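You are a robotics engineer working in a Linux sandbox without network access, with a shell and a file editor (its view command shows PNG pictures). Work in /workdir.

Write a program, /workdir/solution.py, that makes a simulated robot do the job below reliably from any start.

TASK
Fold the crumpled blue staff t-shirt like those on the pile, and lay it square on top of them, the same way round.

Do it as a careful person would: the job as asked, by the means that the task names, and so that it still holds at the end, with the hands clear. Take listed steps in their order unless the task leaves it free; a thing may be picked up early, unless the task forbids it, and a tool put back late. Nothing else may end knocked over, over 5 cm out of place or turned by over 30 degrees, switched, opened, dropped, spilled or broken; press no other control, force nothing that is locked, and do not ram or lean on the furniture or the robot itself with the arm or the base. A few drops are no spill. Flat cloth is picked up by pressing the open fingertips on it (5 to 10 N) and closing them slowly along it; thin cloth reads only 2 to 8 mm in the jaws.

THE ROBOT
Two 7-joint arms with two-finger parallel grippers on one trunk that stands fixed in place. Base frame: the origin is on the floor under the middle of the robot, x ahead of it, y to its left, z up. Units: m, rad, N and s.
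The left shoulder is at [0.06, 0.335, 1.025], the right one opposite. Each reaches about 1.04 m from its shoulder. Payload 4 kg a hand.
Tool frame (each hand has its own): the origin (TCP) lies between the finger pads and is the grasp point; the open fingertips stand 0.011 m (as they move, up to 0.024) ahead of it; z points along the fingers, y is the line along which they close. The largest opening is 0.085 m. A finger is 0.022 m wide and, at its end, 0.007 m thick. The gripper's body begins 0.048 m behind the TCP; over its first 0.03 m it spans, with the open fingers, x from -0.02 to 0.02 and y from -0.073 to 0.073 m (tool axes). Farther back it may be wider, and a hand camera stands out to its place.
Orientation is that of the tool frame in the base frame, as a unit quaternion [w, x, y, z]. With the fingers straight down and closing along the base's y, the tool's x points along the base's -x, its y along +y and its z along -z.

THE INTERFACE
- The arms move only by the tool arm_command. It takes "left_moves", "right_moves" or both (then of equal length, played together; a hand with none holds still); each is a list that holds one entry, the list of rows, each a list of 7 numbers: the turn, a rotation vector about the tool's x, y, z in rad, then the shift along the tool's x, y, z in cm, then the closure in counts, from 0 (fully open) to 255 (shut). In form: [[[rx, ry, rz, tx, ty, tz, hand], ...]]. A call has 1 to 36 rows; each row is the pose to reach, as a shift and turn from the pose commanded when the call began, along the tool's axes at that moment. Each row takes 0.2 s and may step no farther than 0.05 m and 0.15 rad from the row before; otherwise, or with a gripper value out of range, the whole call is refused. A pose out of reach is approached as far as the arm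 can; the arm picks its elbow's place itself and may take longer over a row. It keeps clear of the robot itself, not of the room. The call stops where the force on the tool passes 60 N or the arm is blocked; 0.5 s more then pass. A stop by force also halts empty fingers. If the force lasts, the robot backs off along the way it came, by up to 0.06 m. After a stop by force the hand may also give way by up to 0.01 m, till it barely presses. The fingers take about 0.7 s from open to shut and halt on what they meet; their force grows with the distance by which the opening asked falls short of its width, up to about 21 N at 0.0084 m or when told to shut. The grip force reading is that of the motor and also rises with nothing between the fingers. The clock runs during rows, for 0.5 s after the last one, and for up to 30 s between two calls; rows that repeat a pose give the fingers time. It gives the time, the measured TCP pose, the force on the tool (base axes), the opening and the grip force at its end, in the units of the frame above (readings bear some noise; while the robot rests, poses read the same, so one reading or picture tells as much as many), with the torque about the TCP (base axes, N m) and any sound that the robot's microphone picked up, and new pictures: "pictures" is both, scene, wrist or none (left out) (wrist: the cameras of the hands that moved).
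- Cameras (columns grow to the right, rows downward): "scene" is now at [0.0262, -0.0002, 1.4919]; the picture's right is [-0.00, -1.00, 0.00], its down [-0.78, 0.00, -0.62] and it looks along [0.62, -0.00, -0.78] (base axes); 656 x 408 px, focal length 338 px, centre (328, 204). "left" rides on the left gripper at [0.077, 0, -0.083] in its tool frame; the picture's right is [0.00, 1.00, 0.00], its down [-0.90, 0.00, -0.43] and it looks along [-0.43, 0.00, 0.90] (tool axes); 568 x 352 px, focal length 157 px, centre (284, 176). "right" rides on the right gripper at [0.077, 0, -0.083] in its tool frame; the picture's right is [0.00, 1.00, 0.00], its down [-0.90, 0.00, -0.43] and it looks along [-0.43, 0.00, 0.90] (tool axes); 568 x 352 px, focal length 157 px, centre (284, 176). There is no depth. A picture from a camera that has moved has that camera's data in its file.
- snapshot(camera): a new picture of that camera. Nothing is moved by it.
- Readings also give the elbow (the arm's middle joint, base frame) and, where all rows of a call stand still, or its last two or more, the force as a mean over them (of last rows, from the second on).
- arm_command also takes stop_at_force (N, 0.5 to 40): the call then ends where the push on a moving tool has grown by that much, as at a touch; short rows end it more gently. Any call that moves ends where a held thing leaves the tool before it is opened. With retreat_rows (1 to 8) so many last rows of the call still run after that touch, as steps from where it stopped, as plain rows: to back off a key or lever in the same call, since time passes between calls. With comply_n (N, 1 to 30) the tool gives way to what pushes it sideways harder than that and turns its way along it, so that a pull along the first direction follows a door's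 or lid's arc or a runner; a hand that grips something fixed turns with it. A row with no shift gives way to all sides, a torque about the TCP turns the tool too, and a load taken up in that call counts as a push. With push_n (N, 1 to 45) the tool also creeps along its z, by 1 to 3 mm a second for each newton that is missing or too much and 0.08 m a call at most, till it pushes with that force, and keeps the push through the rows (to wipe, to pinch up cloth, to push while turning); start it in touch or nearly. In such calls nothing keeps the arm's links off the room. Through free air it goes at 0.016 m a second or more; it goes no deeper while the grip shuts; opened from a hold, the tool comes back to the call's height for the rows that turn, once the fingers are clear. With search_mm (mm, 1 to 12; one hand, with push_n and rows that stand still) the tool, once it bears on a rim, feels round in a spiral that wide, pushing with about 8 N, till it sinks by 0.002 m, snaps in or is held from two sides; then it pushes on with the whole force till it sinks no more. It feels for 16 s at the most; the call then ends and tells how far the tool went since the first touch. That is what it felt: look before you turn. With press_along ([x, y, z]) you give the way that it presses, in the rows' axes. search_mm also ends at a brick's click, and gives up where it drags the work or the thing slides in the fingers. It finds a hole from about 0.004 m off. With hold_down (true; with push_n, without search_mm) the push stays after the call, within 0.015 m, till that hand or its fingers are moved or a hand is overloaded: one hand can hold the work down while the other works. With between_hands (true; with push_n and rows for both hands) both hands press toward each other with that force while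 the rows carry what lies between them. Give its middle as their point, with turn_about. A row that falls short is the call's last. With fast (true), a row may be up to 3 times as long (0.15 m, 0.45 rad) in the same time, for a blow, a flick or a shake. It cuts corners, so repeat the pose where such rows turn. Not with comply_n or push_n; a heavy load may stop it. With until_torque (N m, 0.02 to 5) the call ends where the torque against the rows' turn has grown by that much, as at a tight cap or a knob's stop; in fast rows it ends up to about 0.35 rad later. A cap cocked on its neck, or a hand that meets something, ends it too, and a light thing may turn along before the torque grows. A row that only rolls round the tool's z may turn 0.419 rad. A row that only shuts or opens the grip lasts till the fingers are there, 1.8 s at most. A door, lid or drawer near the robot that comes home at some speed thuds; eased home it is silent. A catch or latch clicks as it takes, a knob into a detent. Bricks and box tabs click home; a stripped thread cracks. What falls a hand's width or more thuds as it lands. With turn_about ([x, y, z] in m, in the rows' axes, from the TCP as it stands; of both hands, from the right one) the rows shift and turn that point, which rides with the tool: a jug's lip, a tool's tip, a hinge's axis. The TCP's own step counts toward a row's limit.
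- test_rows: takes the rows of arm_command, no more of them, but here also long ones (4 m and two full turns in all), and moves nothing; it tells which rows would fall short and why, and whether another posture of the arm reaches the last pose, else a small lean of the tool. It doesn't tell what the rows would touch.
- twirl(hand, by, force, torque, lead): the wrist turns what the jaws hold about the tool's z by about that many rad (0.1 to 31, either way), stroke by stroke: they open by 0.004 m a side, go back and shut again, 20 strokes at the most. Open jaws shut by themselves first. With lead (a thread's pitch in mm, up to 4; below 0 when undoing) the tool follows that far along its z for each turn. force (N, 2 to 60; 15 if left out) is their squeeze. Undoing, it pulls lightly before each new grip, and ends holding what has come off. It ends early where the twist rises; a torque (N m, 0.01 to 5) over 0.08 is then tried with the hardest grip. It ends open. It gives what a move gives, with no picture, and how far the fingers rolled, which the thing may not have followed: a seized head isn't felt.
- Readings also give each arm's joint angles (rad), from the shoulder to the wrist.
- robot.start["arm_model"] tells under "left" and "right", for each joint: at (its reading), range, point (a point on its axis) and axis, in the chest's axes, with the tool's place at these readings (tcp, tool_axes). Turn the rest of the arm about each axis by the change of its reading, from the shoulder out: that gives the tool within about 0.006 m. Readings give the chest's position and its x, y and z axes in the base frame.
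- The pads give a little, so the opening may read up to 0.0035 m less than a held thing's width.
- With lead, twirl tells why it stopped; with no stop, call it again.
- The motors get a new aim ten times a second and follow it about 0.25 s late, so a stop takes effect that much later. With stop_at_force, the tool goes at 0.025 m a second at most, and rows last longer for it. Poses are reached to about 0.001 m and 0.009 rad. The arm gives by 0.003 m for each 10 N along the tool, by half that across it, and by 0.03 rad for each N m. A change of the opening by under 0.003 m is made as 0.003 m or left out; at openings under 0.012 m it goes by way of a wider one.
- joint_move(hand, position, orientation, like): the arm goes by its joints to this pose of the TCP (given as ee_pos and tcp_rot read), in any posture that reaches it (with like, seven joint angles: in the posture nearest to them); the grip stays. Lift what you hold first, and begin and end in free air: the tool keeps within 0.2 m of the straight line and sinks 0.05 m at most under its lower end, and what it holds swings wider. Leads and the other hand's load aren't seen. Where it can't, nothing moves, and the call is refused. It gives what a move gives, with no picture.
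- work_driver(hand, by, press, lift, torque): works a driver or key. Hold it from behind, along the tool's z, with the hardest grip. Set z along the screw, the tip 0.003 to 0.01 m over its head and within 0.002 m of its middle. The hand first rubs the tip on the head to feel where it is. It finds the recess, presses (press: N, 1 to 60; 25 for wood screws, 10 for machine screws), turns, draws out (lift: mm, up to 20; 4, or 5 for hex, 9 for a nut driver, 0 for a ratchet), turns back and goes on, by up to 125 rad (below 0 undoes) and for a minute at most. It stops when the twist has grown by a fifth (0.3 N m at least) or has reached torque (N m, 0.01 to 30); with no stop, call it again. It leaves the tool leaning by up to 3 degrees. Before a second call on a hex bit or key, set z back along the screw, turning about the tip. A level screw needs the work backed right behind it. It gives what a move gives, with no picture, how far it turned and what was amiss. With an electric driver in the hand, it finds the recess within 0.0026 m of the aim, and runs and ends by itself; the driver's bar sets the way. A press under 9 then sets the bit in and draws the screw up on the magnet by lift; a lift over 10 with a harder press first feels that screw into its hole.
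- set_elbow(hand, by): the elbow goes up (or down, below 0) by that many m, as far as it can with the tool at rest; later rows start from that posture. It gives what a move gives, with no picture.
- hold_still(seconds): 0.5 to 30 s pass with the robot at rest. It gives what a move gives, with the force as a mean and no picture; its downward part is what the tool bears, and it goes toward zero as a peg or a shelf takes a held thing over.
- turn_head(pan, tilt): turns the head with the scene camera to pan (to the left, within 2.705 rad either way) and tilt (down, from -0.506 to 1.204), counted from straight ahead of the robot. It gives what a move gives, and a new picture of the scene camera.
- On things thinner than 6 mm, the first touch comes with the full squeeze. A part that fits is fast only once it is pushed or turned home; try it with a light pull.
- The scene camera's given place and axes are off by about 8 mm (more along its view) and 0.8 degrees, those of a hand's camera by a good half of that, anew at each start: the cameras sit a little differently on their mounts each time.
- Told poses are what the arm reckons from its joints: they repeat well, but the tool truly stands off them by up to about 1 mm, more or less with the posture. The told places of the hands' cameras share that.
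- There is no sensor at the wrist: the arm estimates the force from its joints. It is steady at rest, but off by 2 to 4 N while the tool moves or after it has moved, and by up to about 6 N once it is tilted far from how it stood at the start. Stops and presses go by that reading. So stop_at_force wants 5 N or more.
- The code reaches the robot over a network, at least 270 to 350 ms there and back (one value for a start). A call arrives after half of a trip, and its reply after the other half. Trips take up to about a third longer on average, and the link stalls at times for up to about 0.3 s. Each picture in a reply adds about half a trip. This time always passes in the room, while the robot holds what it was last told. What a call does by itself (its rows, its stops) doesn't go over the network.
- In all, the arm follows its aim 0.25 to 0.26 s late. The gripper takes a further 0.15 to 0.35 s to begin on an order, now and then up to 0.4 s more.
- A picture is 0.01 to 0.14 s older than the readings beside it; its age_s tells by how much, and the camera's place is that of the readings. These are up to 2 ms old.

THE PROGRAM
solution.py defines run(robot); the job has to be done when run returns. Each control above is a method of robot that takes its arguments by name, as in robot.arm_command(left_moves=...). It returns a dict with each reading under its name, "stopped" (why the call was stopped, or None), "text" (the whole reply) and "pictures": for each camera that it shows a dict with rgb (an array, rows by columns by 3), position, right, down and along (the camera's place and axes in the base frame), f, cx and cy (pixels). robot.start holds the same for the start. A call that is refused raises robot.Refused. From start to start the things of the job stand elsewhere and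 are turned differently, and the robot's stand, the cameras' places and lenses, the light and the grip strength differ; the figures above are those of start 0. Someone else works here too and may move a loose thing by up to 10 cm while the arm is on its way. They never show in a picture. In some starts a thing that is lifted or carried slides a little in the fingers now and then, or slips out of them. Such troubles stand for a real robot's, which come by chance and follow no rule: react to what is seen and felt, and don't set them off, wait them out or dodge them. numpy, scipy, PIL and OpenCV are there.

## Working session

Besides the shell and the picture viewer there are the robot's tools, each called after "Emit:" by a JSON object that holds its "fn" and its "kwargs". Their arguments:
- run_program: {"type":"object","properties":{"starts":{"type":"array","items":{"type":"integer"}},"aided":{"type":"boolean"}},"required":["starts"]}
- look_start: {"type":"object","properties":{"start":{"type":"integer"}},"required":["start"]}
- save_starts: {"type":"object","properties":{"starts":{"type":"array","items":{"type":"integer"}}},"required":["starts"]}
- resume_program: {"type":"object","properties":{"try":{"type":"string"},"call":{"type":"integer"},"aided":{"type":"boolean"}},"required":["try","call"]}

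Start 0 reads:
clock: 0.0
left_ee_pos: [0.4334, 0.1536, 1.0853]
left_tcp_rot: [0.0, 0.0, 1.0, 0.0]
left_force: [0.0, 0.0, 0.0]
left_wrist_torque: [0.0, 0.0, 0.0]
left_finger_gap: 0.0852
left_gripper_force: 0.1
left_joint angles: [0.014, 0.293, -0.585, 1.436, 0.161, 1.459, 2.546]
left_elbow: [0.1781, 0.3349, 1.429]
right_ee_pos: [0.4307, -0.1607, 1.0582]
right_tcp_rot: [0.0, 0.0, 1.0, 0.001]
right_force: [0.0, 0.0, 0.0]
right_wrist_torque: [0.0, 0.0, 0.0]
right_finger_gap: 0.0852
right_gripper_force: 0.1
right_joint angles: [-0.131, 0.326, -0.766, 1.524, 0.227, 1.382, 2.491]
right_elbow: [0.1891, -0.354, 1.4249]
chest position: [-0.0, -0.0, 1.0248]
chest axes: [[1.0, 0.0, 0.0], [0.0, 1.0, 0.0], [0.0, 0.0, 1.0]]
head pan, tilt: [-0.002, 0.897]
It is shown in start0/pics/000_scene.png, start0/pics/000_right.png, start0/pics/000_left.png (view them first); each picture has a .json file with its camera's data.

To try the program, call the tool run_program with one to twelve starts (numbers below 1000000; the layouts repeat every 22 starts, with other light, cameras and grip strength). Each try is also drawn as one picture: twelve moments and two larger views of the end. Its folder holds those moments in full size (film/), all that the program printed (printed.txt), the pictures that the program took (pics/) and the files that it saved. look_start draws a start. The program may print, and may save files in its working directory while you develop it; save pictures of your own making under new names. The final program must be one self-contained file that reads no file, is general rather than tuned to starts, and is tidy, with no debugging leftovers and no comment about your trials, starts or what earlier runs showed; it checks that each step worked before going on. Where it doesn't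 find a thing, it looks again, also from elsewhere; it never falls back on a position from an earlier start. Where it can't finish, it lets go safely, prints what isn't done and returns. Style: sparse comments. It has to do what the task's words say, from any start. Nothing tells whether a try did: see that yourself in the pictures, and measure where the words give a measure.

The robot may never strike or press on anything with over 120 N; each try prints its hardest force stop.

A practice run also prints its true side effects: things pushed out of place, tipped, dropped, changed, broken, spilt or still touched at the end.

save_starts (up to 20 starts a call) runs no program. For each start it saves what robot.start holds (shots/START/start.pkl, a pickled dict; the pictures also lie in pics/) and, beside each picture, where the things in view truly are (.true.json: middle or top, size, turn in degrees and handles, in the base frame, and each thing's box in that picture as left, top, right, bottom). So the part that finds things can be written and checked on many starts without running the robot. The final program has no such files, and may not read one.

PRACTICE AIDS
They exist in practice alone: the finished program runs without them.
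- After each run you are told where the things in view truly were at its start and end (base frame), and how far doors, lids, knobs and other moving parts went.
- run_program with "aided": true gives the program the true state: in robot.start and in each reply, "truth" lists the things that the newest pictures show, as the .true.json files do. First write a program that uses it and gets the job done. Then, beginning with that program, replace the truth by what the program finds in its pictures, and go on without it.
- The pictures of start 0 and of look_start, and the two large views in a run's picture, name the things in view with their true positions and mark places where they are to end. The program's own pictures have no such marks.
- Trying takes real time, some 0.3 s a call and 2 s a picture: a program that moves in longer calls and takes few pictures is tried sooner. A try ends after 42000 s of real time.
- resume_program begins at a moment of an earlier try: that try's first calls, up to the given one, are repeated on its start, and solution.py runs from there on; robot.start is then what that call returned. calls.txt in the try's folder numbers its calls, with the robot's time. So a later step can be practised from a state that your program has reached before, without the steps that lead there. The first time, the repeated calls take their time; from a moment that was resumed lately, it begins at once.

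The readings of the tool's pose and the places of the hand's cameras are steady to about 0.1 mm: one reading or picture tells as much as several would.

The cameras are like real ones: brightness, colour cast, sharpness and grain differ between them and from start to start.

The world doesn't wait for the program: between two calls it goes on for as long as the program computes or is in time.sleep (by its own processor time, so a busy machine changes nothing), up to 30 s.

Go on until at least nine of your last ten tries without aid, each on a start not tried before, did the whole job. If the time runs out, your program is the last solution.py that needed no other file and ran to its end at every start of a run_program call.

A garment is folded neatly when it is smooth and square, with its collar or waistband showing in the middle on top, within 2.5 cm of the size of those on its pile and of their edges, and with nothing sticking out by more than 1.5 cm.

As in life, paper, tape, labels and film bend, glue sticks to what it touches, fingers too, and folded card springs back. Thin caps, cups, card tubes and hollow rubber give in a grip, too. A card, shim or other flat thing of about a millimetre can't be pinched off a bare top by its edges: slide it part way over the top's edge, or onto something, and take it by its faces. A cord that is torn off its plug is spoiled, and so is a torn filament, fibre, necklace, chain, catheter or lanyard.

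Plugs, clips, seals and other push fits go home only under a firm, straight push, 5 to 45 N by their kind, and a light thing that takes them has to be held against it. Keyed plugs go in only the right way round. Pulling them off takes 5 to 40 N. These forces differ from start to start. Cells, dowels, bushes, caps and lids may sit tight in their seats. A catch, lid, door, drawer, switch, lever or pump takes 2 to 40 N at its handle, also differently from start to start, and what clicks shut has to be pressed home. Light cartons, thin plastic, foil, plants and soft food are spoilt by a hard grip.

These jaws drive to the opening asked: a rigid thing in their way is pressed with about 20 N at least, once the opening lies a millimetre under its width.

```bash
cd /workdir; ls -laR . | head -50; cat start0/pics/*.json; nproc; free -g; python3 -c "import sys; print(sys.version)"; pip list 2>/dev/null
```

```text
.:
total 16
drwxr-xr-x  4 agent agent 4096 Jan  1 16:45 .
drwxr-xr-x 22 root  root  4096 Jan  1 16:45 ..
drwxr-xr-x  2 agent agent 4096 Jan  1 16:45 pics
drwxr-xr-x  3 agent agent 4096 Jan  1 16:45 start0

./pics:
total 8
drwxr-xr-x 2 agent agent 4096 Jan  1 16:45 .
drwxr-xr-x 4 agent agent 4096 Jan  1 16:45 ..

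./start0:
total 12
drwxr-xr-x 3 agent agent 4096 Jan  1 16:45 .
drwxr-xr-x 4 agent agent 4096 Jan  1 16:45 ..
drwxr-xr-x 2 agent agent 4096 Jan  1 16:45 pics

./start0/pics:
total 892
drwxr-xr-x 2 agent agent   4096 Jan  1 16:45 .
drwxr-xr-x 3 agent agent   4096 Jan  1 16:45 ..
-rw-r--r-- 1 agent agent    195 Jan  1  1970 000_left.json
-rw-r--r-- 1 agent agent 263526 Jan  1  1970 000_left.png
-rw-r--r-- 1 agent agent    195 Jan  1  1970 000_right.json
-rw-r--r-- 1 agent agent 268668 Jan  1  1970 000_right.png
-rw-r--r-- 1 agent agent    194 Jan  1  1970 000_scene.json
-rw-r--r-- 1 agent agent 354934 Jan  1  1970 000_scene.png
{"position": [0.3565, 0.1518, 1.1686], "right": [-0.0005, 1.0, 0.0001], "down": [0.9027, 0.0005, 0.4301], "along": [0.4301, 0.0003, -0.9027], "f": 157.4, "cx": 284.0, "cy": 176.0, "age_s": 0.092}{"position": [0.3534, -0.1609, 1.1406], "right": [-0.0017, 1.0, 0.002], "down": [0.9024, 0.0006, 0.4309], "along": [0.4309, 0.0026, -0.9024], "f": 157.4, "cx": 284.0, "cy": 176.0, "age_s": 0.106}{"position": [0.0262, -0.0002, 1.4919], "right": [-0.0013, -1.0, 0.0], "down": [-0.7814, 0.001, -0.624], "along": [0.624, -0.0008, -0.7814], "f": 337.6, "cx": 328.0, "cy": 204.0, "age_s": 0.118}2
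               total        used        free      shared  buff/cache   available
Mem:               3           0           3           0           0           3
Swap:              0           0           0
3.13.15 (main, Aug  5 2026, 12:25:43) [GCC 15.3.0]
```

View /workdir/start0/pics/000_scene.png

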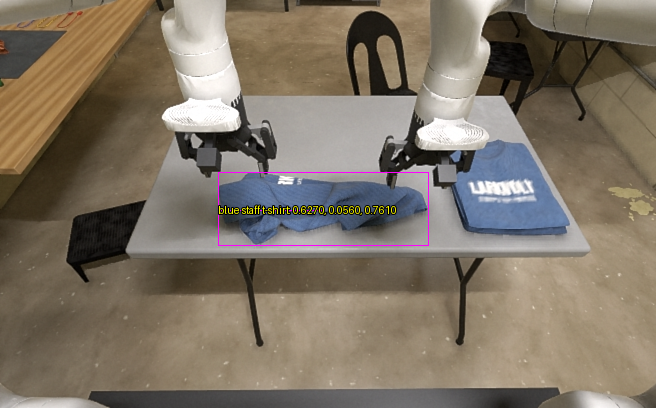

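View /workdir/start0/pics/000_left.png

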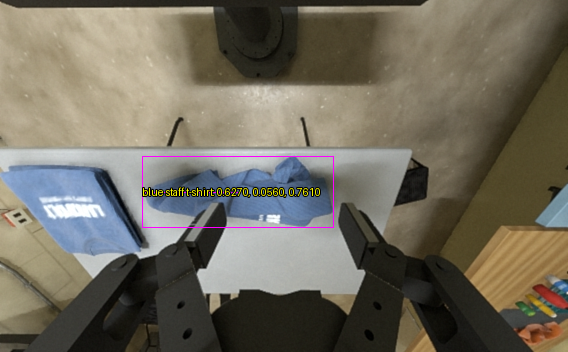

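View /workdir/start0/pics/000_right.png

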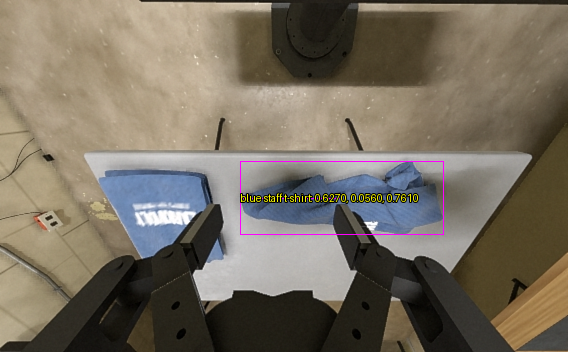

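Emit:
{"fn": "save_starts", "kwargs": {"starts": [0,1,2,3,4,5,6,7,8,9,10,11,12,13,14,15,16,17,18,19]}}

```text
shots/0: start.pkl, pics/000_scene.true.json, pics/000_right.true.json, pics/000_left.true.json
shots/1: start.pkl, pics/000_scene.true.json, pics/000_right.true.json, pics/000_left.true.json
shots/2: start.pkl, pics/000_scene.true.json, pics/000_right.true.json, pics/000_left.true.json
shots/3: start.pkl, pics/000_scene.true.json, pics/000_right.true.json, pics/000_left.true.json
shots/4: start.pkl, pics/000_scene.true.json, pics/000_right.true.json, pics/000_left.true.json
shots/5: start.pkl, pics/000_scene.true.json, pics/000_right.true.json, pics/000_left.true.json
shots/6: start.pkl, pics/000_scene.true.json, pics/000_right.true.json, pics/000_left.true.json
shots/7: start.pkl, pics/000_scene.true.json, pics/000_right.true.json, pics/000_left.true.json
shots/8: start.pkl, pics/000_scene.true.json, pics/000_right.true.json, pics/000_left.true.json
shots/9: start.pkl, pics/000_scene.true.json, pics/000_right.true.json, pics/000_left.true.json
shots/10: start.pkl, pics/000_scene.true.json, pics/000_right.true.json, pics/000_left.true.json
shots/11: start.pkl, pics/000_scene.true.json, pics/000_right.true.json, pics/000_left.true.json
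shots/12: start.pkl, pics/000_scene.true.json, pics/000_right.true.json, pics/000_left.true.json
shots/13: start.pkl, pics/000_scene.true.json, pics/000_right.true.json, pics/000_left.true.json
shots/14: start.pkl, pics/000_scene.true.json, pics/000_right.true.json, pics/000_left.true.json
shots/15: start.pkl, pics/000_scene.true.json, pics/000_right.true.json, pics/000_left.true.json
shots/16: start.pkl, pics/000_scene.true.json, pics/000_right.true.json, pics/000_left.true.json
shots/17: start.pkl, pics/000_scene.true.json, pics/000_right.true.json, pics/000_left.true.json
shots/18: start.pkl, pics/000_scene.true.json, pics/000_right.true.json, pics/000_left.true.json
shots/19: start.pkl, pics/000_scene.true.json, pics/000_right.true.json, pics/000_left.true.json
```

Emit:
{"fn": "look_start", "kwargs": {"start": 1}}

```text
clock: 0.0
left_ee_pos: [0.4855, 0.2454, 0.9993]
left_tcp_rot: [0.0, -0.001, 1.0, 0.0]
left_force: [0.0, 0.0, 0.0]
left_wrist_torque: [0.0, 0.0, 0.0]
left_finger_gap: 0.0852
left_gripper_force: 0.0
left_joint angles: [-0.216, 0.403, -0.59, 1.581, 0.234, 1.229, 2.724]
left_elbow: [0.217, 0.3711, 1.4132]
right_ee_pos: [0.5012, -0.2099, 1.0561]
right_tcp_rot: [0.001, 0.0, 1.0, 0.0]
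right_force: [0.0, 0.0, 0.0]
right_wrist_torque: [0.0, 0.0, 0.0]
right_finger_gap: 0.0852
right_gripper_force: 0.1
right_joint angles: [-0.276, 0.496, -0.894, 1.361, 0.382, 1.461, 2.545]
right_elbow: [0.2459, -0.3908, 1.397]
chest position: [0.0, -0.0002, 1.0249]
chest axes: [[1.0, -0.0002, 0.0], [0.0002, 1.0, 0.0], [0.0, 0.0, 1.0]]
head pan, tilt: [-0.218, 0.946]
pictures: runs/002_start1/pics/000_scene.png, runs/002_start1/pics/000_right.png, runs/002_start1/pics/000_left.png
```

```bash
cd /workdir; ls shots/0 shots/0/pics; cat shots/0/pics/*.true.json; echo; python3 -c "
import pickle,numpy as np
d=pickle.load(open('shots/0/start.pkl','rb'))
for k,v in d.items():
    if k=='pictures':
        for c,p in v.items(): print(c,{a:(b if a!='rgb' else b.shape) for a,b in p.items()})
    else: print(k,repr(v))
import scipy,cv2,PIL
print(np.__version__,scipy.__version__,cv2.__version__,PIL.__version__)
"; python3 -c "
import pkgutil; print(sorted(m.name for m in pkgutil.iter_modules() if 'site-packages' in str(m.module_finder)))"; which gcc g++ cc clang
python3 -c "
from PIL import Image
W,H=656,408
for b in range(0,20,10):
  im=Image.new('RGB',(W*3,H*4))
  for i in range(10):
    im.paste(Image.open(f'shots/{b+i}/pics/000_scene.png'),((i%3)*W,(i//3)*H))
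  im.save(f'pics/m{b}.png')
"
```

```text
shots/0:
pics
start.pkl

shots/0/pics:
000_left.json
000_left.png
000_left.true.json
000_right.json
000_right.png
000_right.true.json
000_scene.json
000_scene.png
000_scene.true.json
{"time_s": 0.0, "things": [{"name": "blue staff t-shirt", "centre": [0.627, 0.056, 0.761], "corners": [[0.678, -0.258, 0.749], [0.667, 0.298, 0.783], [0.495, 0.183, 0.751], [0.607, -0.284, 0.754]], "top_z": 0.801, "own_corners": [[0.542, -0.045, 0.742], [0.545, -0.078, 0.742], [0.507, 0.159, 0.742], [0.59, 0.282, 0.747]], "lies_open": 0.27, "neck": [0.721, 0.218, 0.745], "box": [142, 156, 333, 227]}]}{"time_s": 0.0, "things": [{"name": "blue staff t-shirt", "centre": [0.627, 0.056, 0.761], "corners": [[0.678, -0.258, 0.749], [0.667, 0.298, 0.783], [0.495, 0.183, 0.751], [0.607, -0.284, 0.754]], "top_z": 0.801, "own_corners": [[0.542, -0.045, 0.742], [0.545, -0.078, 0.742], [0.507, 0.159, 0.742], [0.59, 0.282, 0.747]], "lies_open": 0.27, "neck": [0.721, 0.218, 0.745], "box": [240, 161, 443, 234]}]}{"time_s": 0.0, "things": [{"name": "blue staff t-shirt", "centre": [0.627, 0.056, 0.761], "corners": [[0.678, -0.258, 0.749], [0.667, 0.298, 0.783], [0.495, 0.183, 0.751], [0.607, -0.284, 0.754]], "top_z": 0.801, "own_corners": [[0.542, -0.045, 0.742], [0.545, -0.078, 0.742], [0.507, 0.159, 0.742], [0.59, 0.282, 0.747]], "lies_open": 0.27, "neck": [0.721, 0.218, 0.745], "box": [218, 172, 428, 245]}]}
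stopped None
text 'clock: 0.0\nleft_ee_pos: [0.4334, 0.1536, 1.0853]\nleft_tcp_rot: [0.0, 0.0, 1.0, 0.0]\nleft_force: [0.0, 0.0, 0.0]\nleft_wrist_torque: [0.0, 0.0, 0.0]\nleft_finger_gap: 0.0852\nleft_gripper_force: 0.1\nleft_joint angles: [0.014, 0.293, -0.585, 1.436, 0.161, 1.459, 2.546]\nleft_elbow: [0.1781, 0.3349, 1.429]\nright_ee_pos: [0.4307, -0.1607, 1.0582]\nright_tcp_rot: [0.0, 0.0, 1.0, 0.001]\nright_force: [0.0, 0.0, 0.0]\nright_wrist_torque: [0.0, 0.0, 0.0]\nright_finger_gap: 0.0852\nright_gripper_force: 0.1\nright_joint angles: [-0.131, 0.326, -0.766, 1.524, 0.227, 1.382, 2.491]\nright_elbow: [0.1891, -0.354, 1.4249]\nchest position: [-0.0, -0.0, 1.0248]\nchest axes: [[1.0, 0.0, 0.0], [0.0, 1.0, 0.0], [0.0, 0.0, 1.0]]\nhead pan, tilt: [-0.002, 0.897]'
clock 0.0
left_ee_pos [0.4334, 0.1536, 1.0853]
left_tcp_rot [0.0, 0.0, 1.0, 0.0]
left_force [0.0, 0.0, 0.0]
left_wrist_torque [0.0, 0.0, 0.0]
left_finger_gap 0.0852
left_gripper_force 0.1
left_joint angles [0.014, 0.293, -0.585, 1.436, 0.161, 1.459, 2.546]
left_elbow [0.1781, 0.3349, 1.429]
right_ee_pos [0.4307, -0.1607, 1.0582]
right_tcp_rot [0.0, 0.0, 1.0, 0.001]
right_force [0.0, 0.0, 0.0]
right_wrist_torque [0.0, 0.0, 0.0]
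right_finger_gap 0.0852
right_gripper_force 0.1
right_joint angles [-0.131, 0.326, -0.766, 1.524, 0.227, 1.382, 2.491]
right_elbow [0.1891, -0.354, 1.4249]
chest position [-0.0, -0.0, 1.0248]
chest axes [[1.0, 0.0, 0.0], [0.0, 1.0, 0.0], [0.0, 0.0, 1.0]]
head pan, tilt [-0.002, 0.897]
scene {'position': array([ 2.6200e-02, -2.0000e-04,  1.4919e+00]), 'right': array([-0.0013, -1.    ,  0.    ]), 'down': array([-0.7814,  0.001 , -0.624 ]), 'along': array([ 0.624 , -0.0008, -0.7814]), 'f': 337.6, 'cx': 328.0, 'cy': 204.0, 'age_s': 0.118, 'rgb': (408, 656, 3)}
right {'position': array([ 0.3534, -0.1609,  1.1406]), 'right': array([-0.0017,  1.    ,  0.002 ]), 'down': array([9.024e-01, 6.000e-04, 4.309e-01]), 'along': array([ 0.4309,  0.0026, -0.9024]), 'f': 157.4, 'cx': 284.0, 'cy': 176.0, 'age_s': 0.106, 'rgb': (352, 568, 3)}
left {'position': array([0.3565, 0.1518, 1.1686]), 'right': array([-5.e-04,  1.e+00,  1.e-04]), 'down': array([9.027e-01, 5.000e-04, 4.301e-01]), 'along': array([ 4.301e-01,  3.000e-04, -9.027e-01]), 'f': 157.4, 'cx': 284.0, 'cy': 176.0, 'age_s': 0.092, 'rgb': (352, 568, 3)}
arm_model {'left': {'at': [0.01379, 0.29356, -0.58486, 1.43641, 0.16127, 1.45979, 2.54556], 'range': [[-3.05433, 3.05433], [-2.19911, 2.19911], [-3.05433, 3.05433], [0.03491, 2.53073], [-3.05433, 3.05433], [-2.04204, 2.04204], [-3.05433, 3.05433]], 'point': [[0.06, 0.33, -0.1284], [0.0601, 0.3354, 0.0], [0.121, 0.3409, 0.2014], [0.1785, 0.3348, 0.4038], [0.3464, 0.2132, 0.3817], [0.4334, 0.1539, 0.3699], [0.4333, 0.1537, 0.2025]], 'axis': [[0.0, 0.0, -1.0], [0.0137, 0.9999, 0.0], [0.2894, -0.004, 0.9572], [0.5398, 0.8265, -0.1598], [0.8222, -0.5584, -0.1108], [0.5618, 0.8273, -0.0002], [-0.0001, -0.0001, -1.0]], 'slides': [False, False, False, False, False, False, False], 'tcp': [0.4333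, 0.1537, 0.0604], 'tool_axes': [[-1.0, 0.0006, 0.0001], [0.0006, 1.0, -0.0001], [-0.0001, -0.0001, -1.0]]}, 'right': {'at': [-0.13073, 0.32638, -0.76603, 1.52402, 0.22724, 1.3816, 2.49128], 'range': [[-3.05433, 3.05433], [-2.19911, 2.19911], [-3.05433, 3.05433], [0.03491, 2.53073], [-3.05433, 3.05433], [-2.04204, 2.04204], [-3.05433, 3.05433]], 'point': [[0.06, -0.33, -0.1284], [0.0593, -0.3353, 0.0], [0.1253, -0.3504, 0.1993], [0.1886, -0.3541, 0.4], [0.3479, -0.2249, 0.3625], [0.4306, -0.1616, 0.3428], [0.4306, -0.1612, 0.1753]], 'axis': [[0.0, 0.0, 1.0], [0.1304, 0.9915, 0.0], [-0.3178, 0.0418, -0.9472], [-0.5571, 0.8002, 0.2222], [-0.7813, -0.5957, 0.1864], [-0.6062, 0.7953, 0.0009], [-0.0008, -0.0018, 1.0]], 'slides': [False, False, False, False, False, False, False], 'tcp': [0.4307, -0.1609, 0.0333], 'tool_axes': [[-1.0, -0.0009, -0.0008], [-0.0009, 1.0, 0.0018], [0.0008, 0.0018, -1.0]]}}
2.3.5 1.16.1 4.12.0 12.3.0
['OpenGL', 'PIL', 'absl', 'etils', 'fsspec', 'glfw', 'importlib_resources', 'mujoco', 'numpy', 'scipy', 'typing_extensions', 'zipp']which: no gcc in (/usr/local/sbin:/usr/local/bin:/usr/sbin:/usr/bin:/sbin:/bin)
which: no g++ in (/usr/local/sbin:/usr/local/bin:/usr/sbin:/usr/bin:/sbin:/bin)
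which: no cc in (/usr/local/sbin:/usr/local/bin:/usr/sbin:/usr/bin:/sbin:/bin)
which: no clang in (/usr/local/sbin:/usr/local/bin:/usr/sbin:/usr/bin:/sbin:/bin)
```

View /workdir/pics/m0.png

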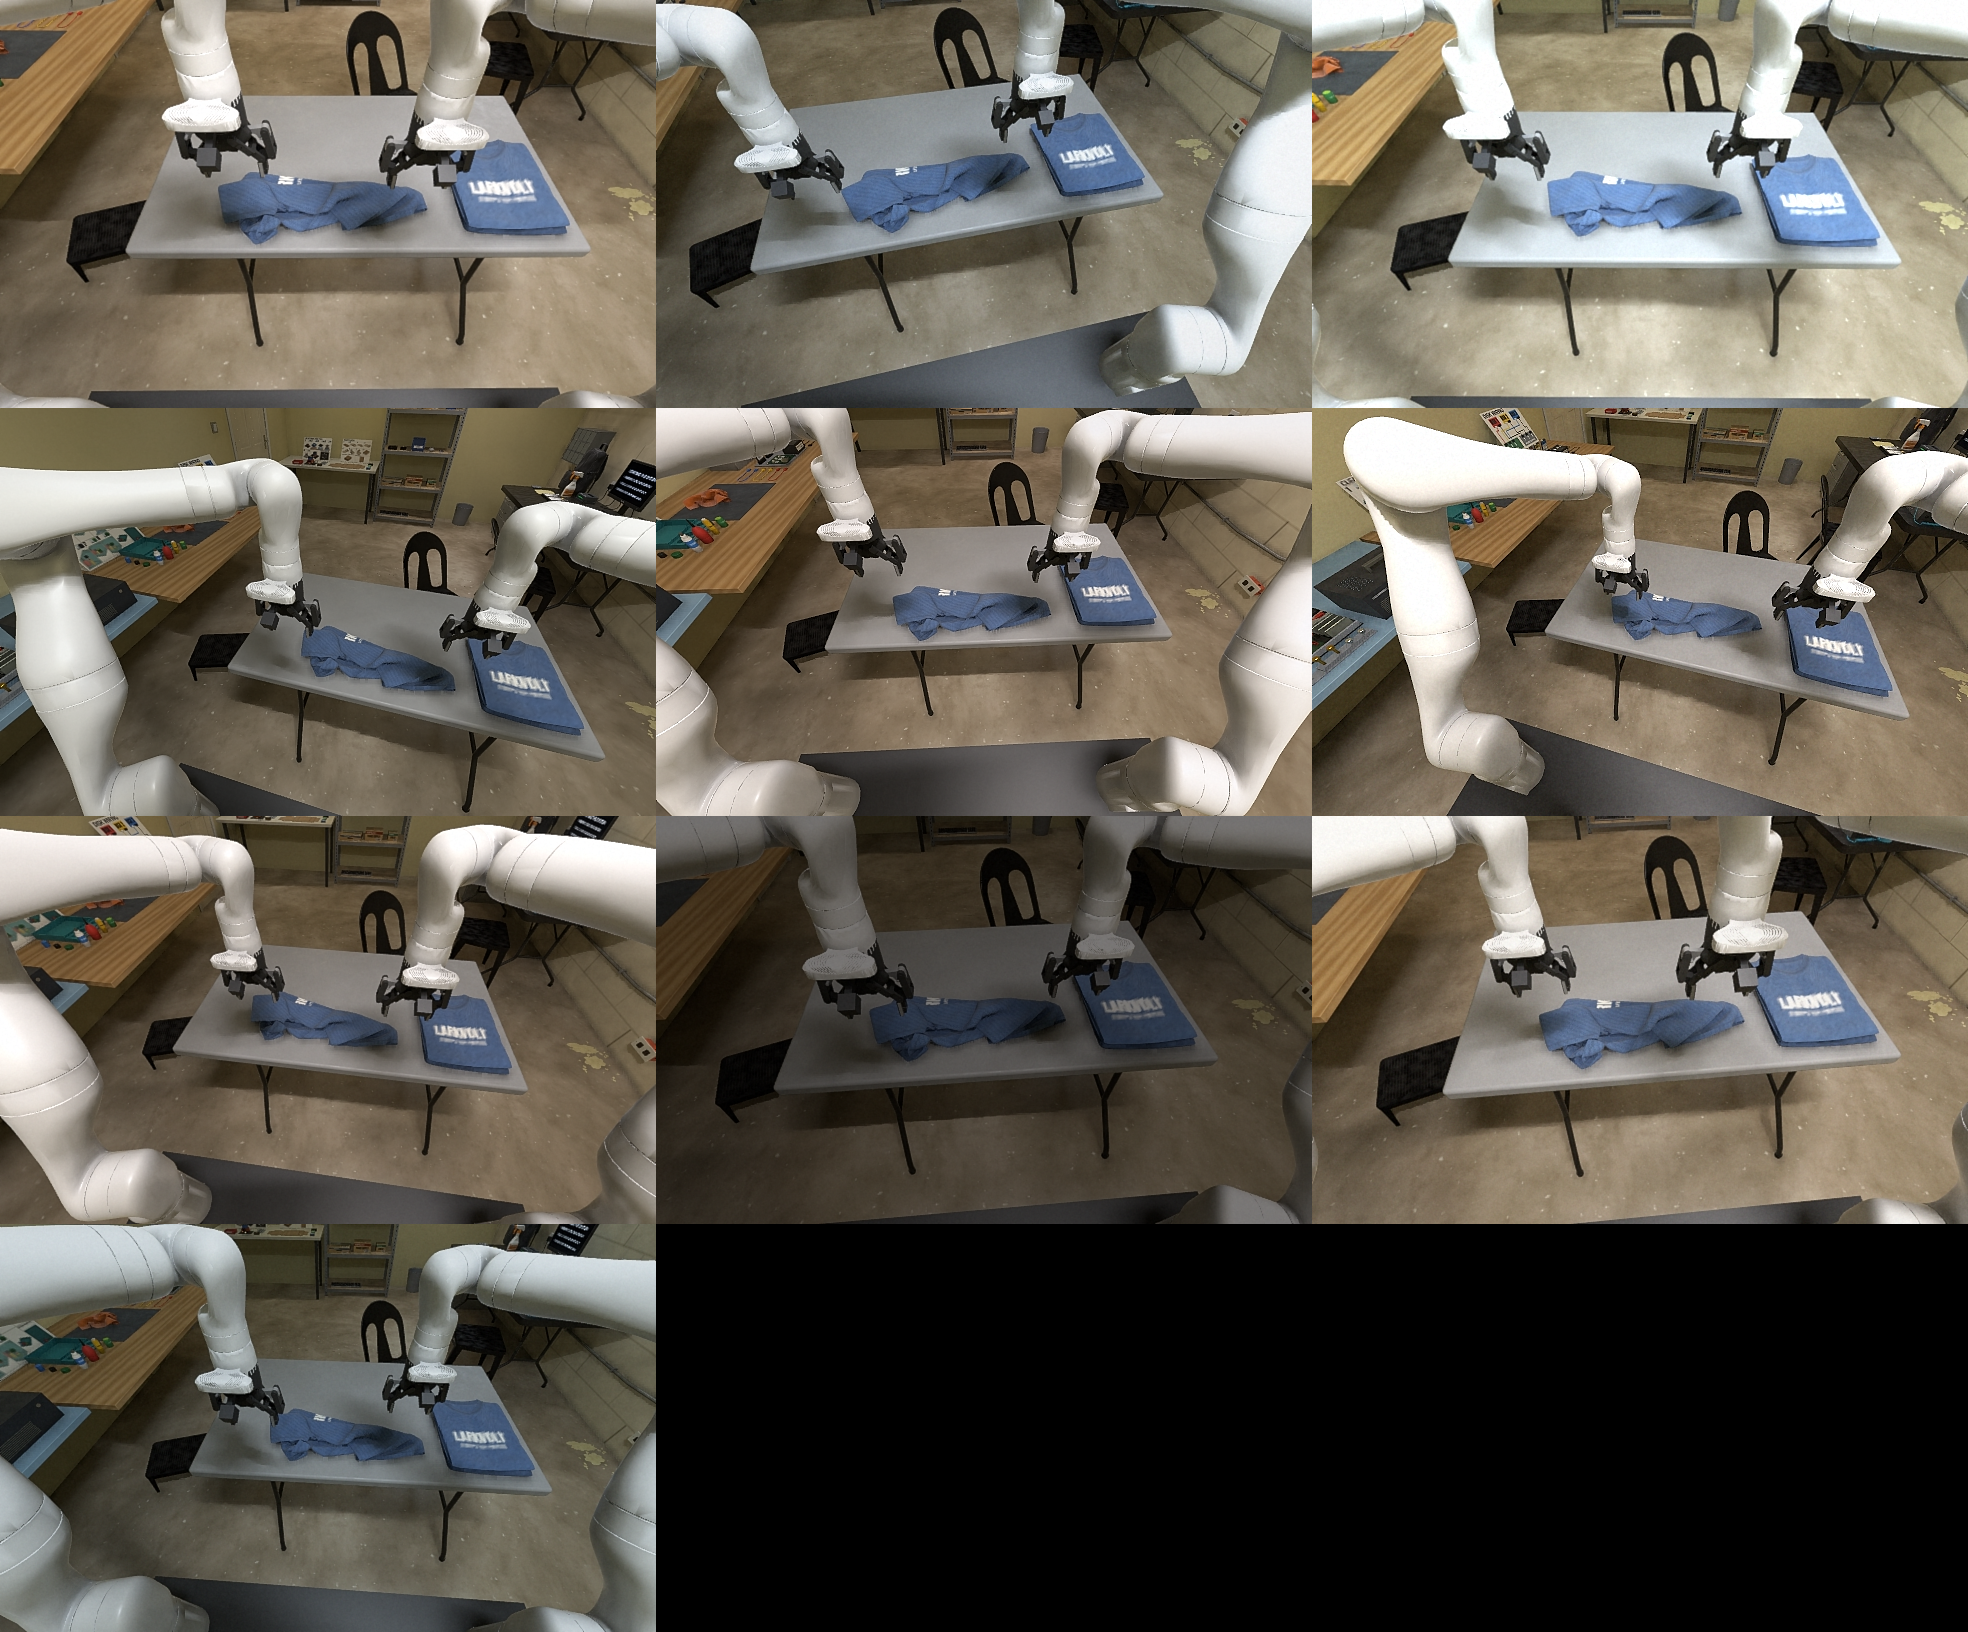

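View /workdir/pics/m10.png

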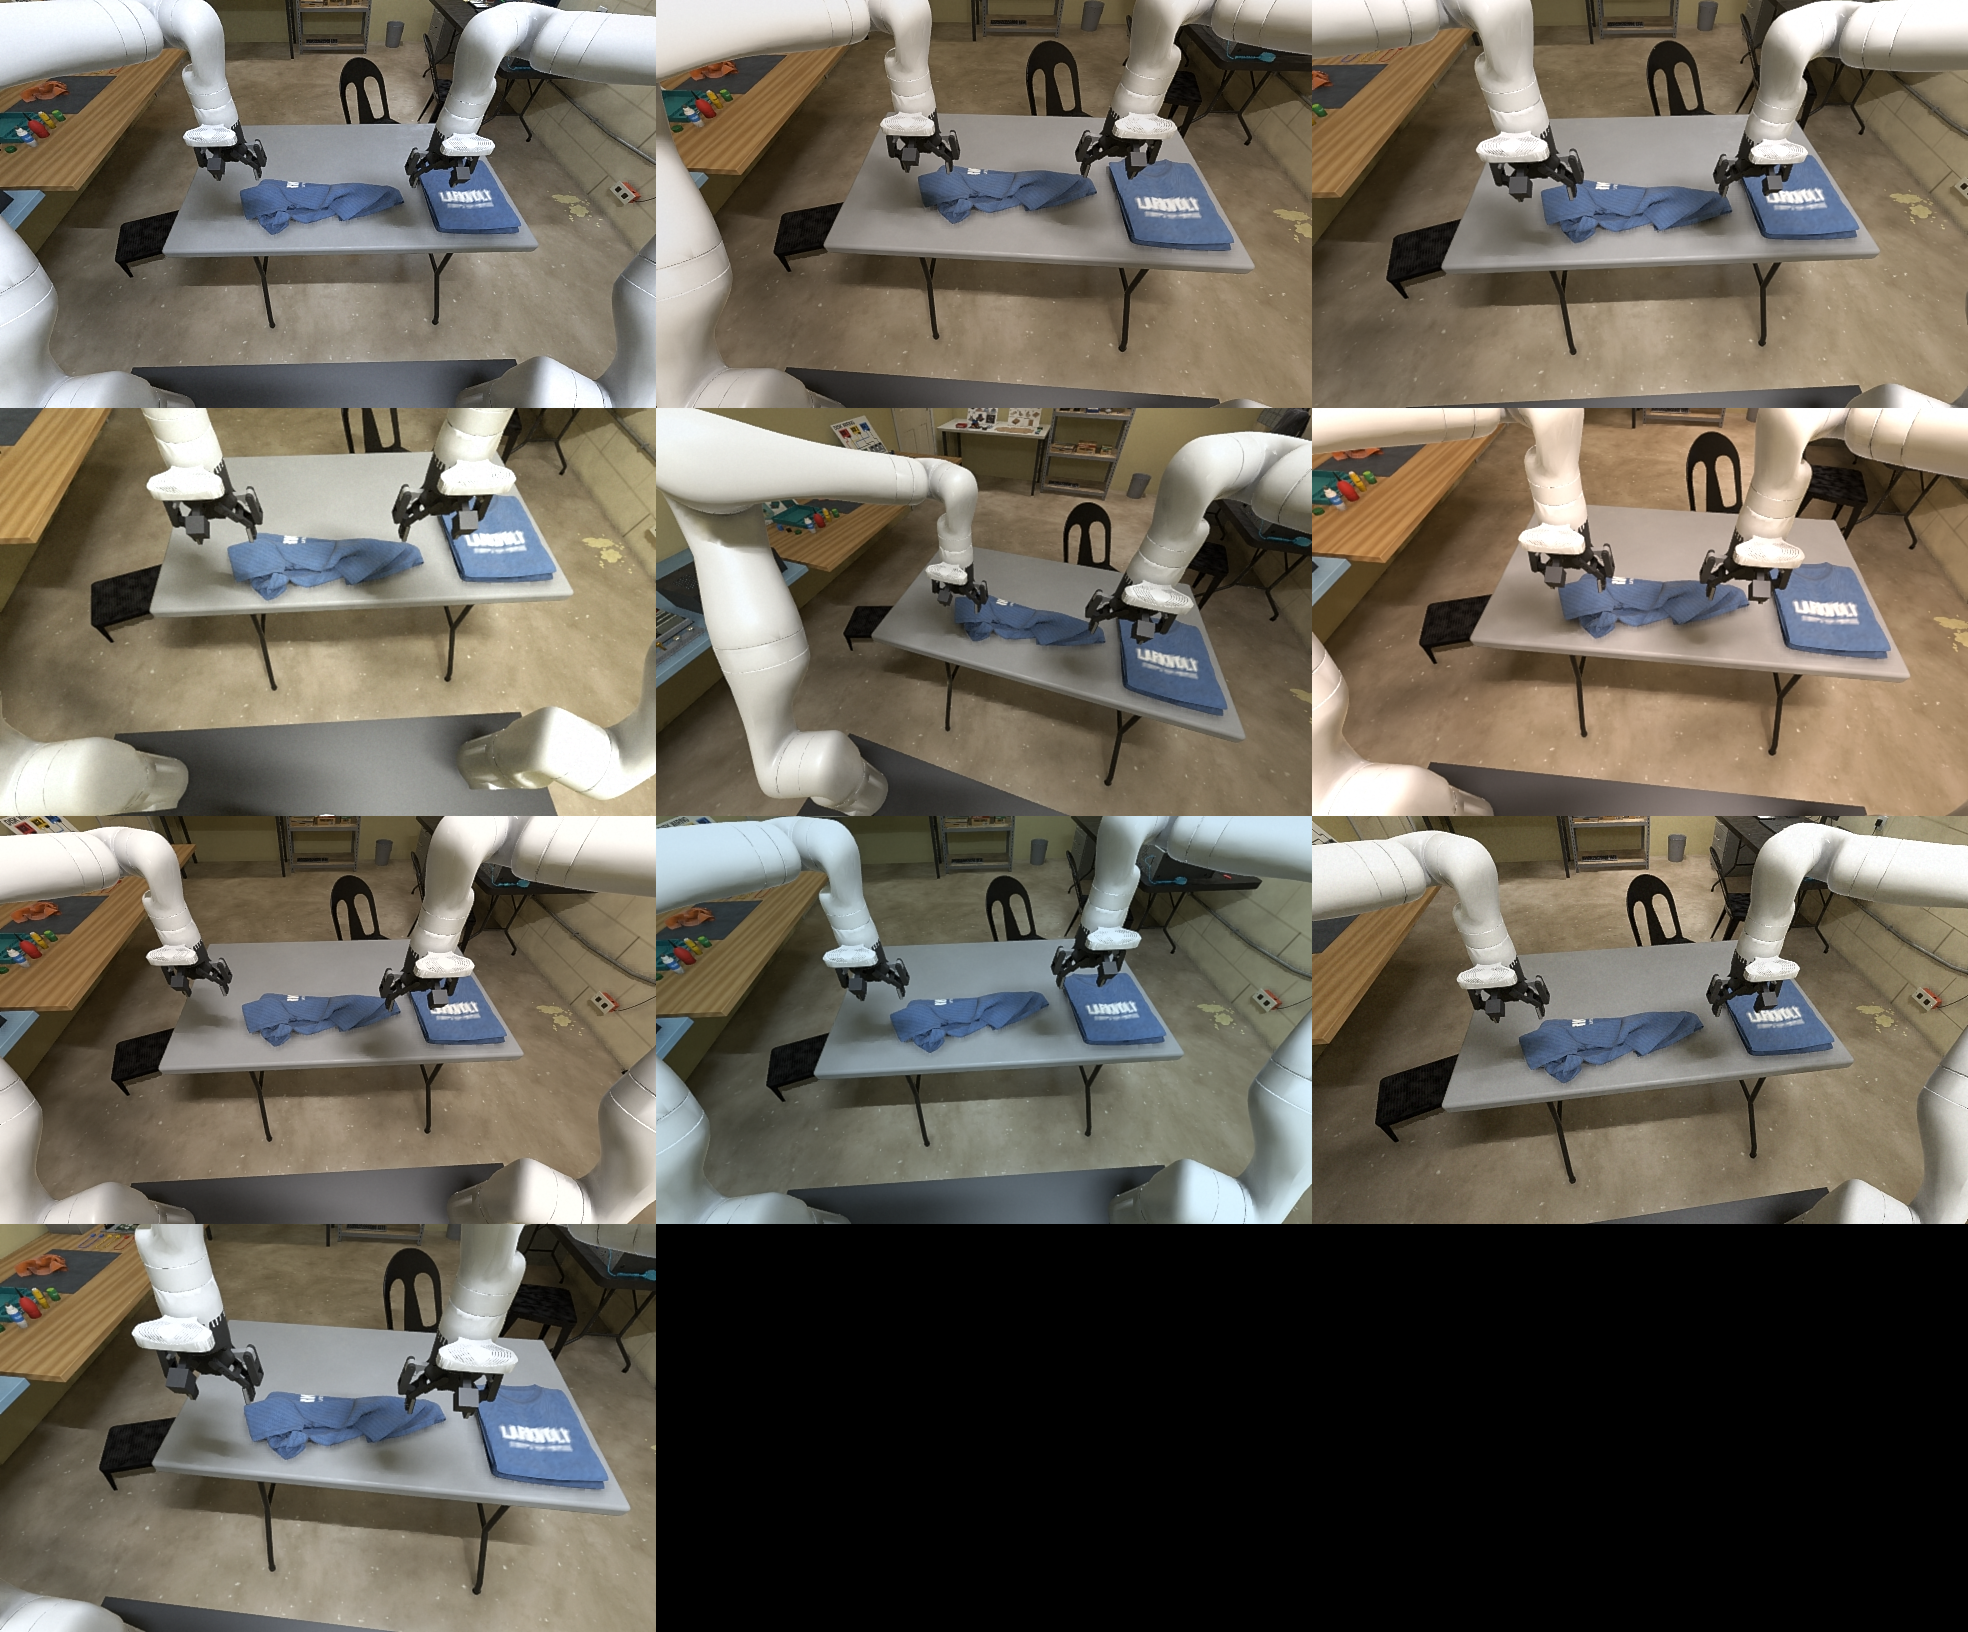

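```bash
cd /workdir; python3 -c "
import json,pickle
for i in range(20):
    t=json.load(open(f'shots/{i}/pics/000_scene.true.json'))['things']
    d=pickle.load(open(f'shots/{i}/start.pkl','rb'))
    s=t[0]
    print(i,len(t),s['centre'],s['own_corners'],s['neck'],s['lies_open'],s['top_z'],d['pictures']['scene']['f'],d['pictures']['left']['f'],d['pictures']['scene']['position'],d['chest position'])
print(d.keys())
"
mkdir -p dev; cat > dev/vis.py <<'E'
import numpy as np, cv2, json, pickle
from PIL import Image
def load(p):
    d=json.load(open(p.replace('.png','.json')))
    d={k:(np.array(v) if isinstance(v,list) else v) for k,v in d.items()}
    d['rgb']=np.array(Image.open(p).convert('RGB')); return d
def proj(pic,P):
    d=np.asarray(P,float)-pic['position']
    z=d@pic['along']
    return np.stack([pic['cx']+pic['f']*(d@pic['right'])/z,pic['cy']+pic['f']*(d@pic['down'])/z],-1)
def top(pic,z=0.742,x=(0.3,1.3),y=(-0.9,0.8),res=0.002,grid=True):
    xs=np.arange(x[1],x[0],-res); ys=np.arange(y[1],y[0],-res)
    X,Y=np.meshgrid(xs,ys,indexing='ij')
    uv=proj(pic,np.stack([X,Y,np.full_like(X,z)],-1)).astype(np.float32)
    im=cv2.remap(pic['rgb'],uv[...,0]-.5,uv[...,1]-.5,cv2.INTER_CUBIC)
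    if grid:
        for gx in np.arange(np.ceil(x[0]*10)/10,x[1],0.1):
            r=int(round((x[1]-gx)/res))
            cv2.putText(im,f'{gx:.1f}',(0,r+4),0,0.4,(255,255,0),1)
            for gy in np.arange(np.ceil(y[0]*10)/10,y[1],0.1):
                c=int(round((y[1]-gy)/res)); cv2.circle(im,(c,r),1,(255,0,0),-1)
        for gy in np.arange(np.ceil(y[0]*10)/10,y[1],0.1):
            c=int(round((y[1]-gy)/res)); cv2.putText(im,f'{gy:.1f}',(c-12,12),0,0.4,(255,255,0),1)
    return im
E
cd dev; python3 -c "
from vis import *
a=[top(load(f'../shots/{i}/pics/000_{c}.png'),res=0.0018) for i,c in [(0,'scene'),(0,'right'),(19,'scene'),(19,'right')]]
Image.fromarray(np.vstack([np.hstack(a[:2]),np.hstack(a[2:])])).save('../pics/t.png')"
```

```text
0 1 [0.627, 0.056, 0.761] [[0.542, -0.045, 0.742], [0.545, -0.078, 0.742], [0.507, 0.159, 0.742], [0.59, 0.282, 0.747]] [0.721, 0.218, 0.745] 0.27 0.801 337.6 157.4 [ 2.6200e-02 -2.0000e-04  1.4919e+00] [-0.0, -0.0, 1.0248]
1 1 [0.655, 0.03, 0.761] [[0.58, -0.079, 0.742], [0.587, -0.112, 0.742], [0.525, 0.12, 0.742], [0.595, 0.251, 0.747]] [0.732, 0.2, 0.745] 0.27 0.801 311.0 157.4 [ 0.0212 -0.0171  1.4879] [0.0, -0.0002, 1.0249]
2 1 [0.677, 0.043, 0.761] [[0.586, -0.053, 0.742], [0.588, -0.086, 0.742], [0.563, 0.152, 0.742], [0.653, 0.271, 0.747]] [0.78, 0.199, 0.745] 0.27 0.801 329.3 157.4 [ 2.8800e-02 -5.0000e-04  1.4954e+00] [0.0, -0.0002, 1.0248]
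3 1 [0.641, 0.042, 0.761] [[0.547, -0.051, 0.742], [0.547, -0.084, 0.742], [0.531, 0.155, 0.742], [0.624, 0.27, 0.747]] [0.749, 0.195, 0.745] 0.27 0.801 250.4 157.4 [0.0335 0.022  1.5076] [-0.0001, -0.0002, 1.0247]
4 2 [0.617, 0.06, 0.761] [[0.527, -0.037, 0.742], [0.53, -0.071, 0.742], [0.501, 0.168, 0.742], [0.589, 0.287, 0.747]] [0.718, 0.218, 0.745] 0.27 0.801 250.2 157.4 [ 0.0257 -0.003   1.4913] [0.0001, -0.0001, 1.0248]
5 2 [0.674, 0.063, 0.761] [[0.603, -0.049, 0.742], [0.611, -0.081, 0.742], [0.541, 0.149, 0.742], [0.606, 0.282, 0.747]] [0.745, 0.236, 0.745] 0.27 0.801 253.9 157.4 [0.0257 0.0221 1.4948] [0.0, 0.0, 1.025]
6 1 [0.671, 0.152, 0.761] [[0.572, 0.064, 0.742], [0.571, 0.031, 0.742], [0.567, 0.271, 0.742], [0.667, 0.381, 0.747]] [0.787, 0.298, 0.745] 0.27 0.801 259.1 157.4 [0.0289 0.011  1.4966] [0.0001, 0.0002, 1.0248]
7 3 [0.664, 0.043, 0.761] [[0.579, -0.058, 0.742], [0.582, -0.091, 0.742], [0.544, 0.146, 0.742], [0.627, 0.269, 0.747]] [0.758, 0.205, 0.745] 0.27 0.801 324.4 157.4 [ 0.0282 -0.006   1.4948] [-0.0001, 0.0002, 1.0248]
8 1 [0.645, -0.013, 0.761] [[0.56, -0.115, 0.742], [0.564, -0.148, 0.742], [0.524, 0.089, 0.742], [0.606, 0.212, 0.747]] [0.737, 0.15, 0.745] 0.27 0.801 337.7 157.4 [ 0.0276 -0.007   1.4941] [0.0001, 0.0001, 1.0248]
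9 1 [0.654, 0.034, 0.761] [[0.558, -0.057, 0.742], [0.558, -0.091, 0.742], [0.546, 0.149, 0.742], [0.641, 0.262, 0.747]] [0.765, 0.185, 0.745] 0.27 0.801 258.1 157.4 [0.0286 0.005  1.4952] [-0.0, 0.0001, 1.0248]
10 3 [0.67, 0.052, 0.761] [[0.589, -0.052, 0.742], [0.594, -0.086, 0.742], [0.546, 0.15, 0.742], [0.624, 0.276, 0.747]] [0.757, 0.217, 0.745] 0.27 0.801 271.8 157.4 [ 0.0284 -0.0015  1.4948] [0.0001, 0.0001, 1.0247]
11 1 [0.717, 0.032, 0.761] [[0.64, -0.076, 0.742], [0.647, -0.109, 0.742], [0.588, 0.124, 0.742], [0.661, 0.254, 0.747]] [0.797, 0.201, 0.745] 0.27 0.801 306.0 157.4 [0.0284 0.0056 1.495 ] [-0.0004, 0.0, 1.0248]
12 3 [0.666, 0.032, 0.761] [[0.577, -0.066, 0.742], [0.58, -0.1, 0.742], [0.549, 0.139, 0.742], [0.636, 0.259, 0.747]] [0.765, 0.191, 0.745] 0.27 0.801 310.5 157.4 [ 0.0283 -0.003   1.4948] [0.0001, -0.0001, 1.025]
13 1 [0.626, 0.014, 0.761] [[0.54, -0.087, 0.742], [0.544, -0.12, 0.742], [0.506, 0.117, 0.742], [0.589, 0.24, 0.747]] [0.72, 0.175, 0.745] 0.27 0.801 306.0 157.4 [ 0.0167 -0.0036  1.4812] [0.0001, -0.0003, 1.0247]
14 1 [0.703, 0.121, 0.761] [[0.623, 0.015, 0.742], [0.629, -0.018, 0.742], [0.577, 0.217, 0.742], [0.653, 0.344, 0.747]] [0.787, 0.288, 0.745] 0.27 0.801 254.5 157.4 [0.028  0.0253 1.4999] [-0.0001, 0.0002, 1.0249]
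15 1 [0.659, 0.051, 0.761] [[0.586, -0.06, 0.742], [0.594, -0.092, 0.742], [0.527, 0.138, 0.742], [0.594, 0.271, 0.747]] [0.732, 0.223, 0.745] 0.27 0.801 315.7 157.4 [0.0256 0.0075 1.4915] [0.0001, 0.0, 1.0248]
16 1 [0.682, 0.027, 0.761] [[0.602, -0.078, 0.742], [0.607, -0.111, 0.742], [0.557, 0.124, 0.742], [0.634, 0.251, 0.747]] [0.768, 0.193, 0.745] 0.27 0.801 266.2 157.4 [ 0.0279 -0.0034  1.4942] [-0.0001, 0.0001, 1.0249]
17 1 [0.684, 0.048, 0.761] [[0.618, -0.066, 0.742], [0.627, -0.099, 0.742], [0.548, 0.128, 0.742], [0.608, 0.264, 0.747]] [0.748, 0.224, 0.745] 0.27 0.801 270.9 157.4 [ 0.0282 -0.005   1.4947] [0.0001, -0.0, 1.0248]
18 1 [0.651, 0.027, 0.761] [[0.576, -0.082, 0.742], [0.583, -0.115, 0.742], [0.521, 0.117, 0.742], [0.591, 0.248, 0.747]] [0.728, 0.197, 0.745] 0.27 0.801 304.8 157.4 [ 0.0299 -0.0105  1.4981] [-0.0001, -0.0, 1.0246]
19 1 [0.678, 0.062, 0.761] [[0.611, -0.052, 0.742], [0.62, -0.084, 0.742], [0.542, 0.143, 0.742], [0.602, 0.278, 0.747]] [0.743, 0.237, 0.745] 0.27 0.801 333.3 157.4 [0.0269 0.0089 1.4934] [0.0001, -0.0, 1.0248]
dict_keys(['stopped', 'text', 'clock', 'left_ee_pos', 'left_tcp_rot', 'left_force', 'left_wrist_torque', 'left_finger_gap', 'left_gripper_force', 'left_joint angles', 'left_elbow', 'right_ee_pos', 'right_tcp_rot', 'right_force', 'right_wrist_torque', 'right_finger_gap', 'right_gripper_force', 'right_joint angles', 'right_elbow', 'chest position', 'chest axes', 'head pan, tilt', 'pictures', 'arm_model'])
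```

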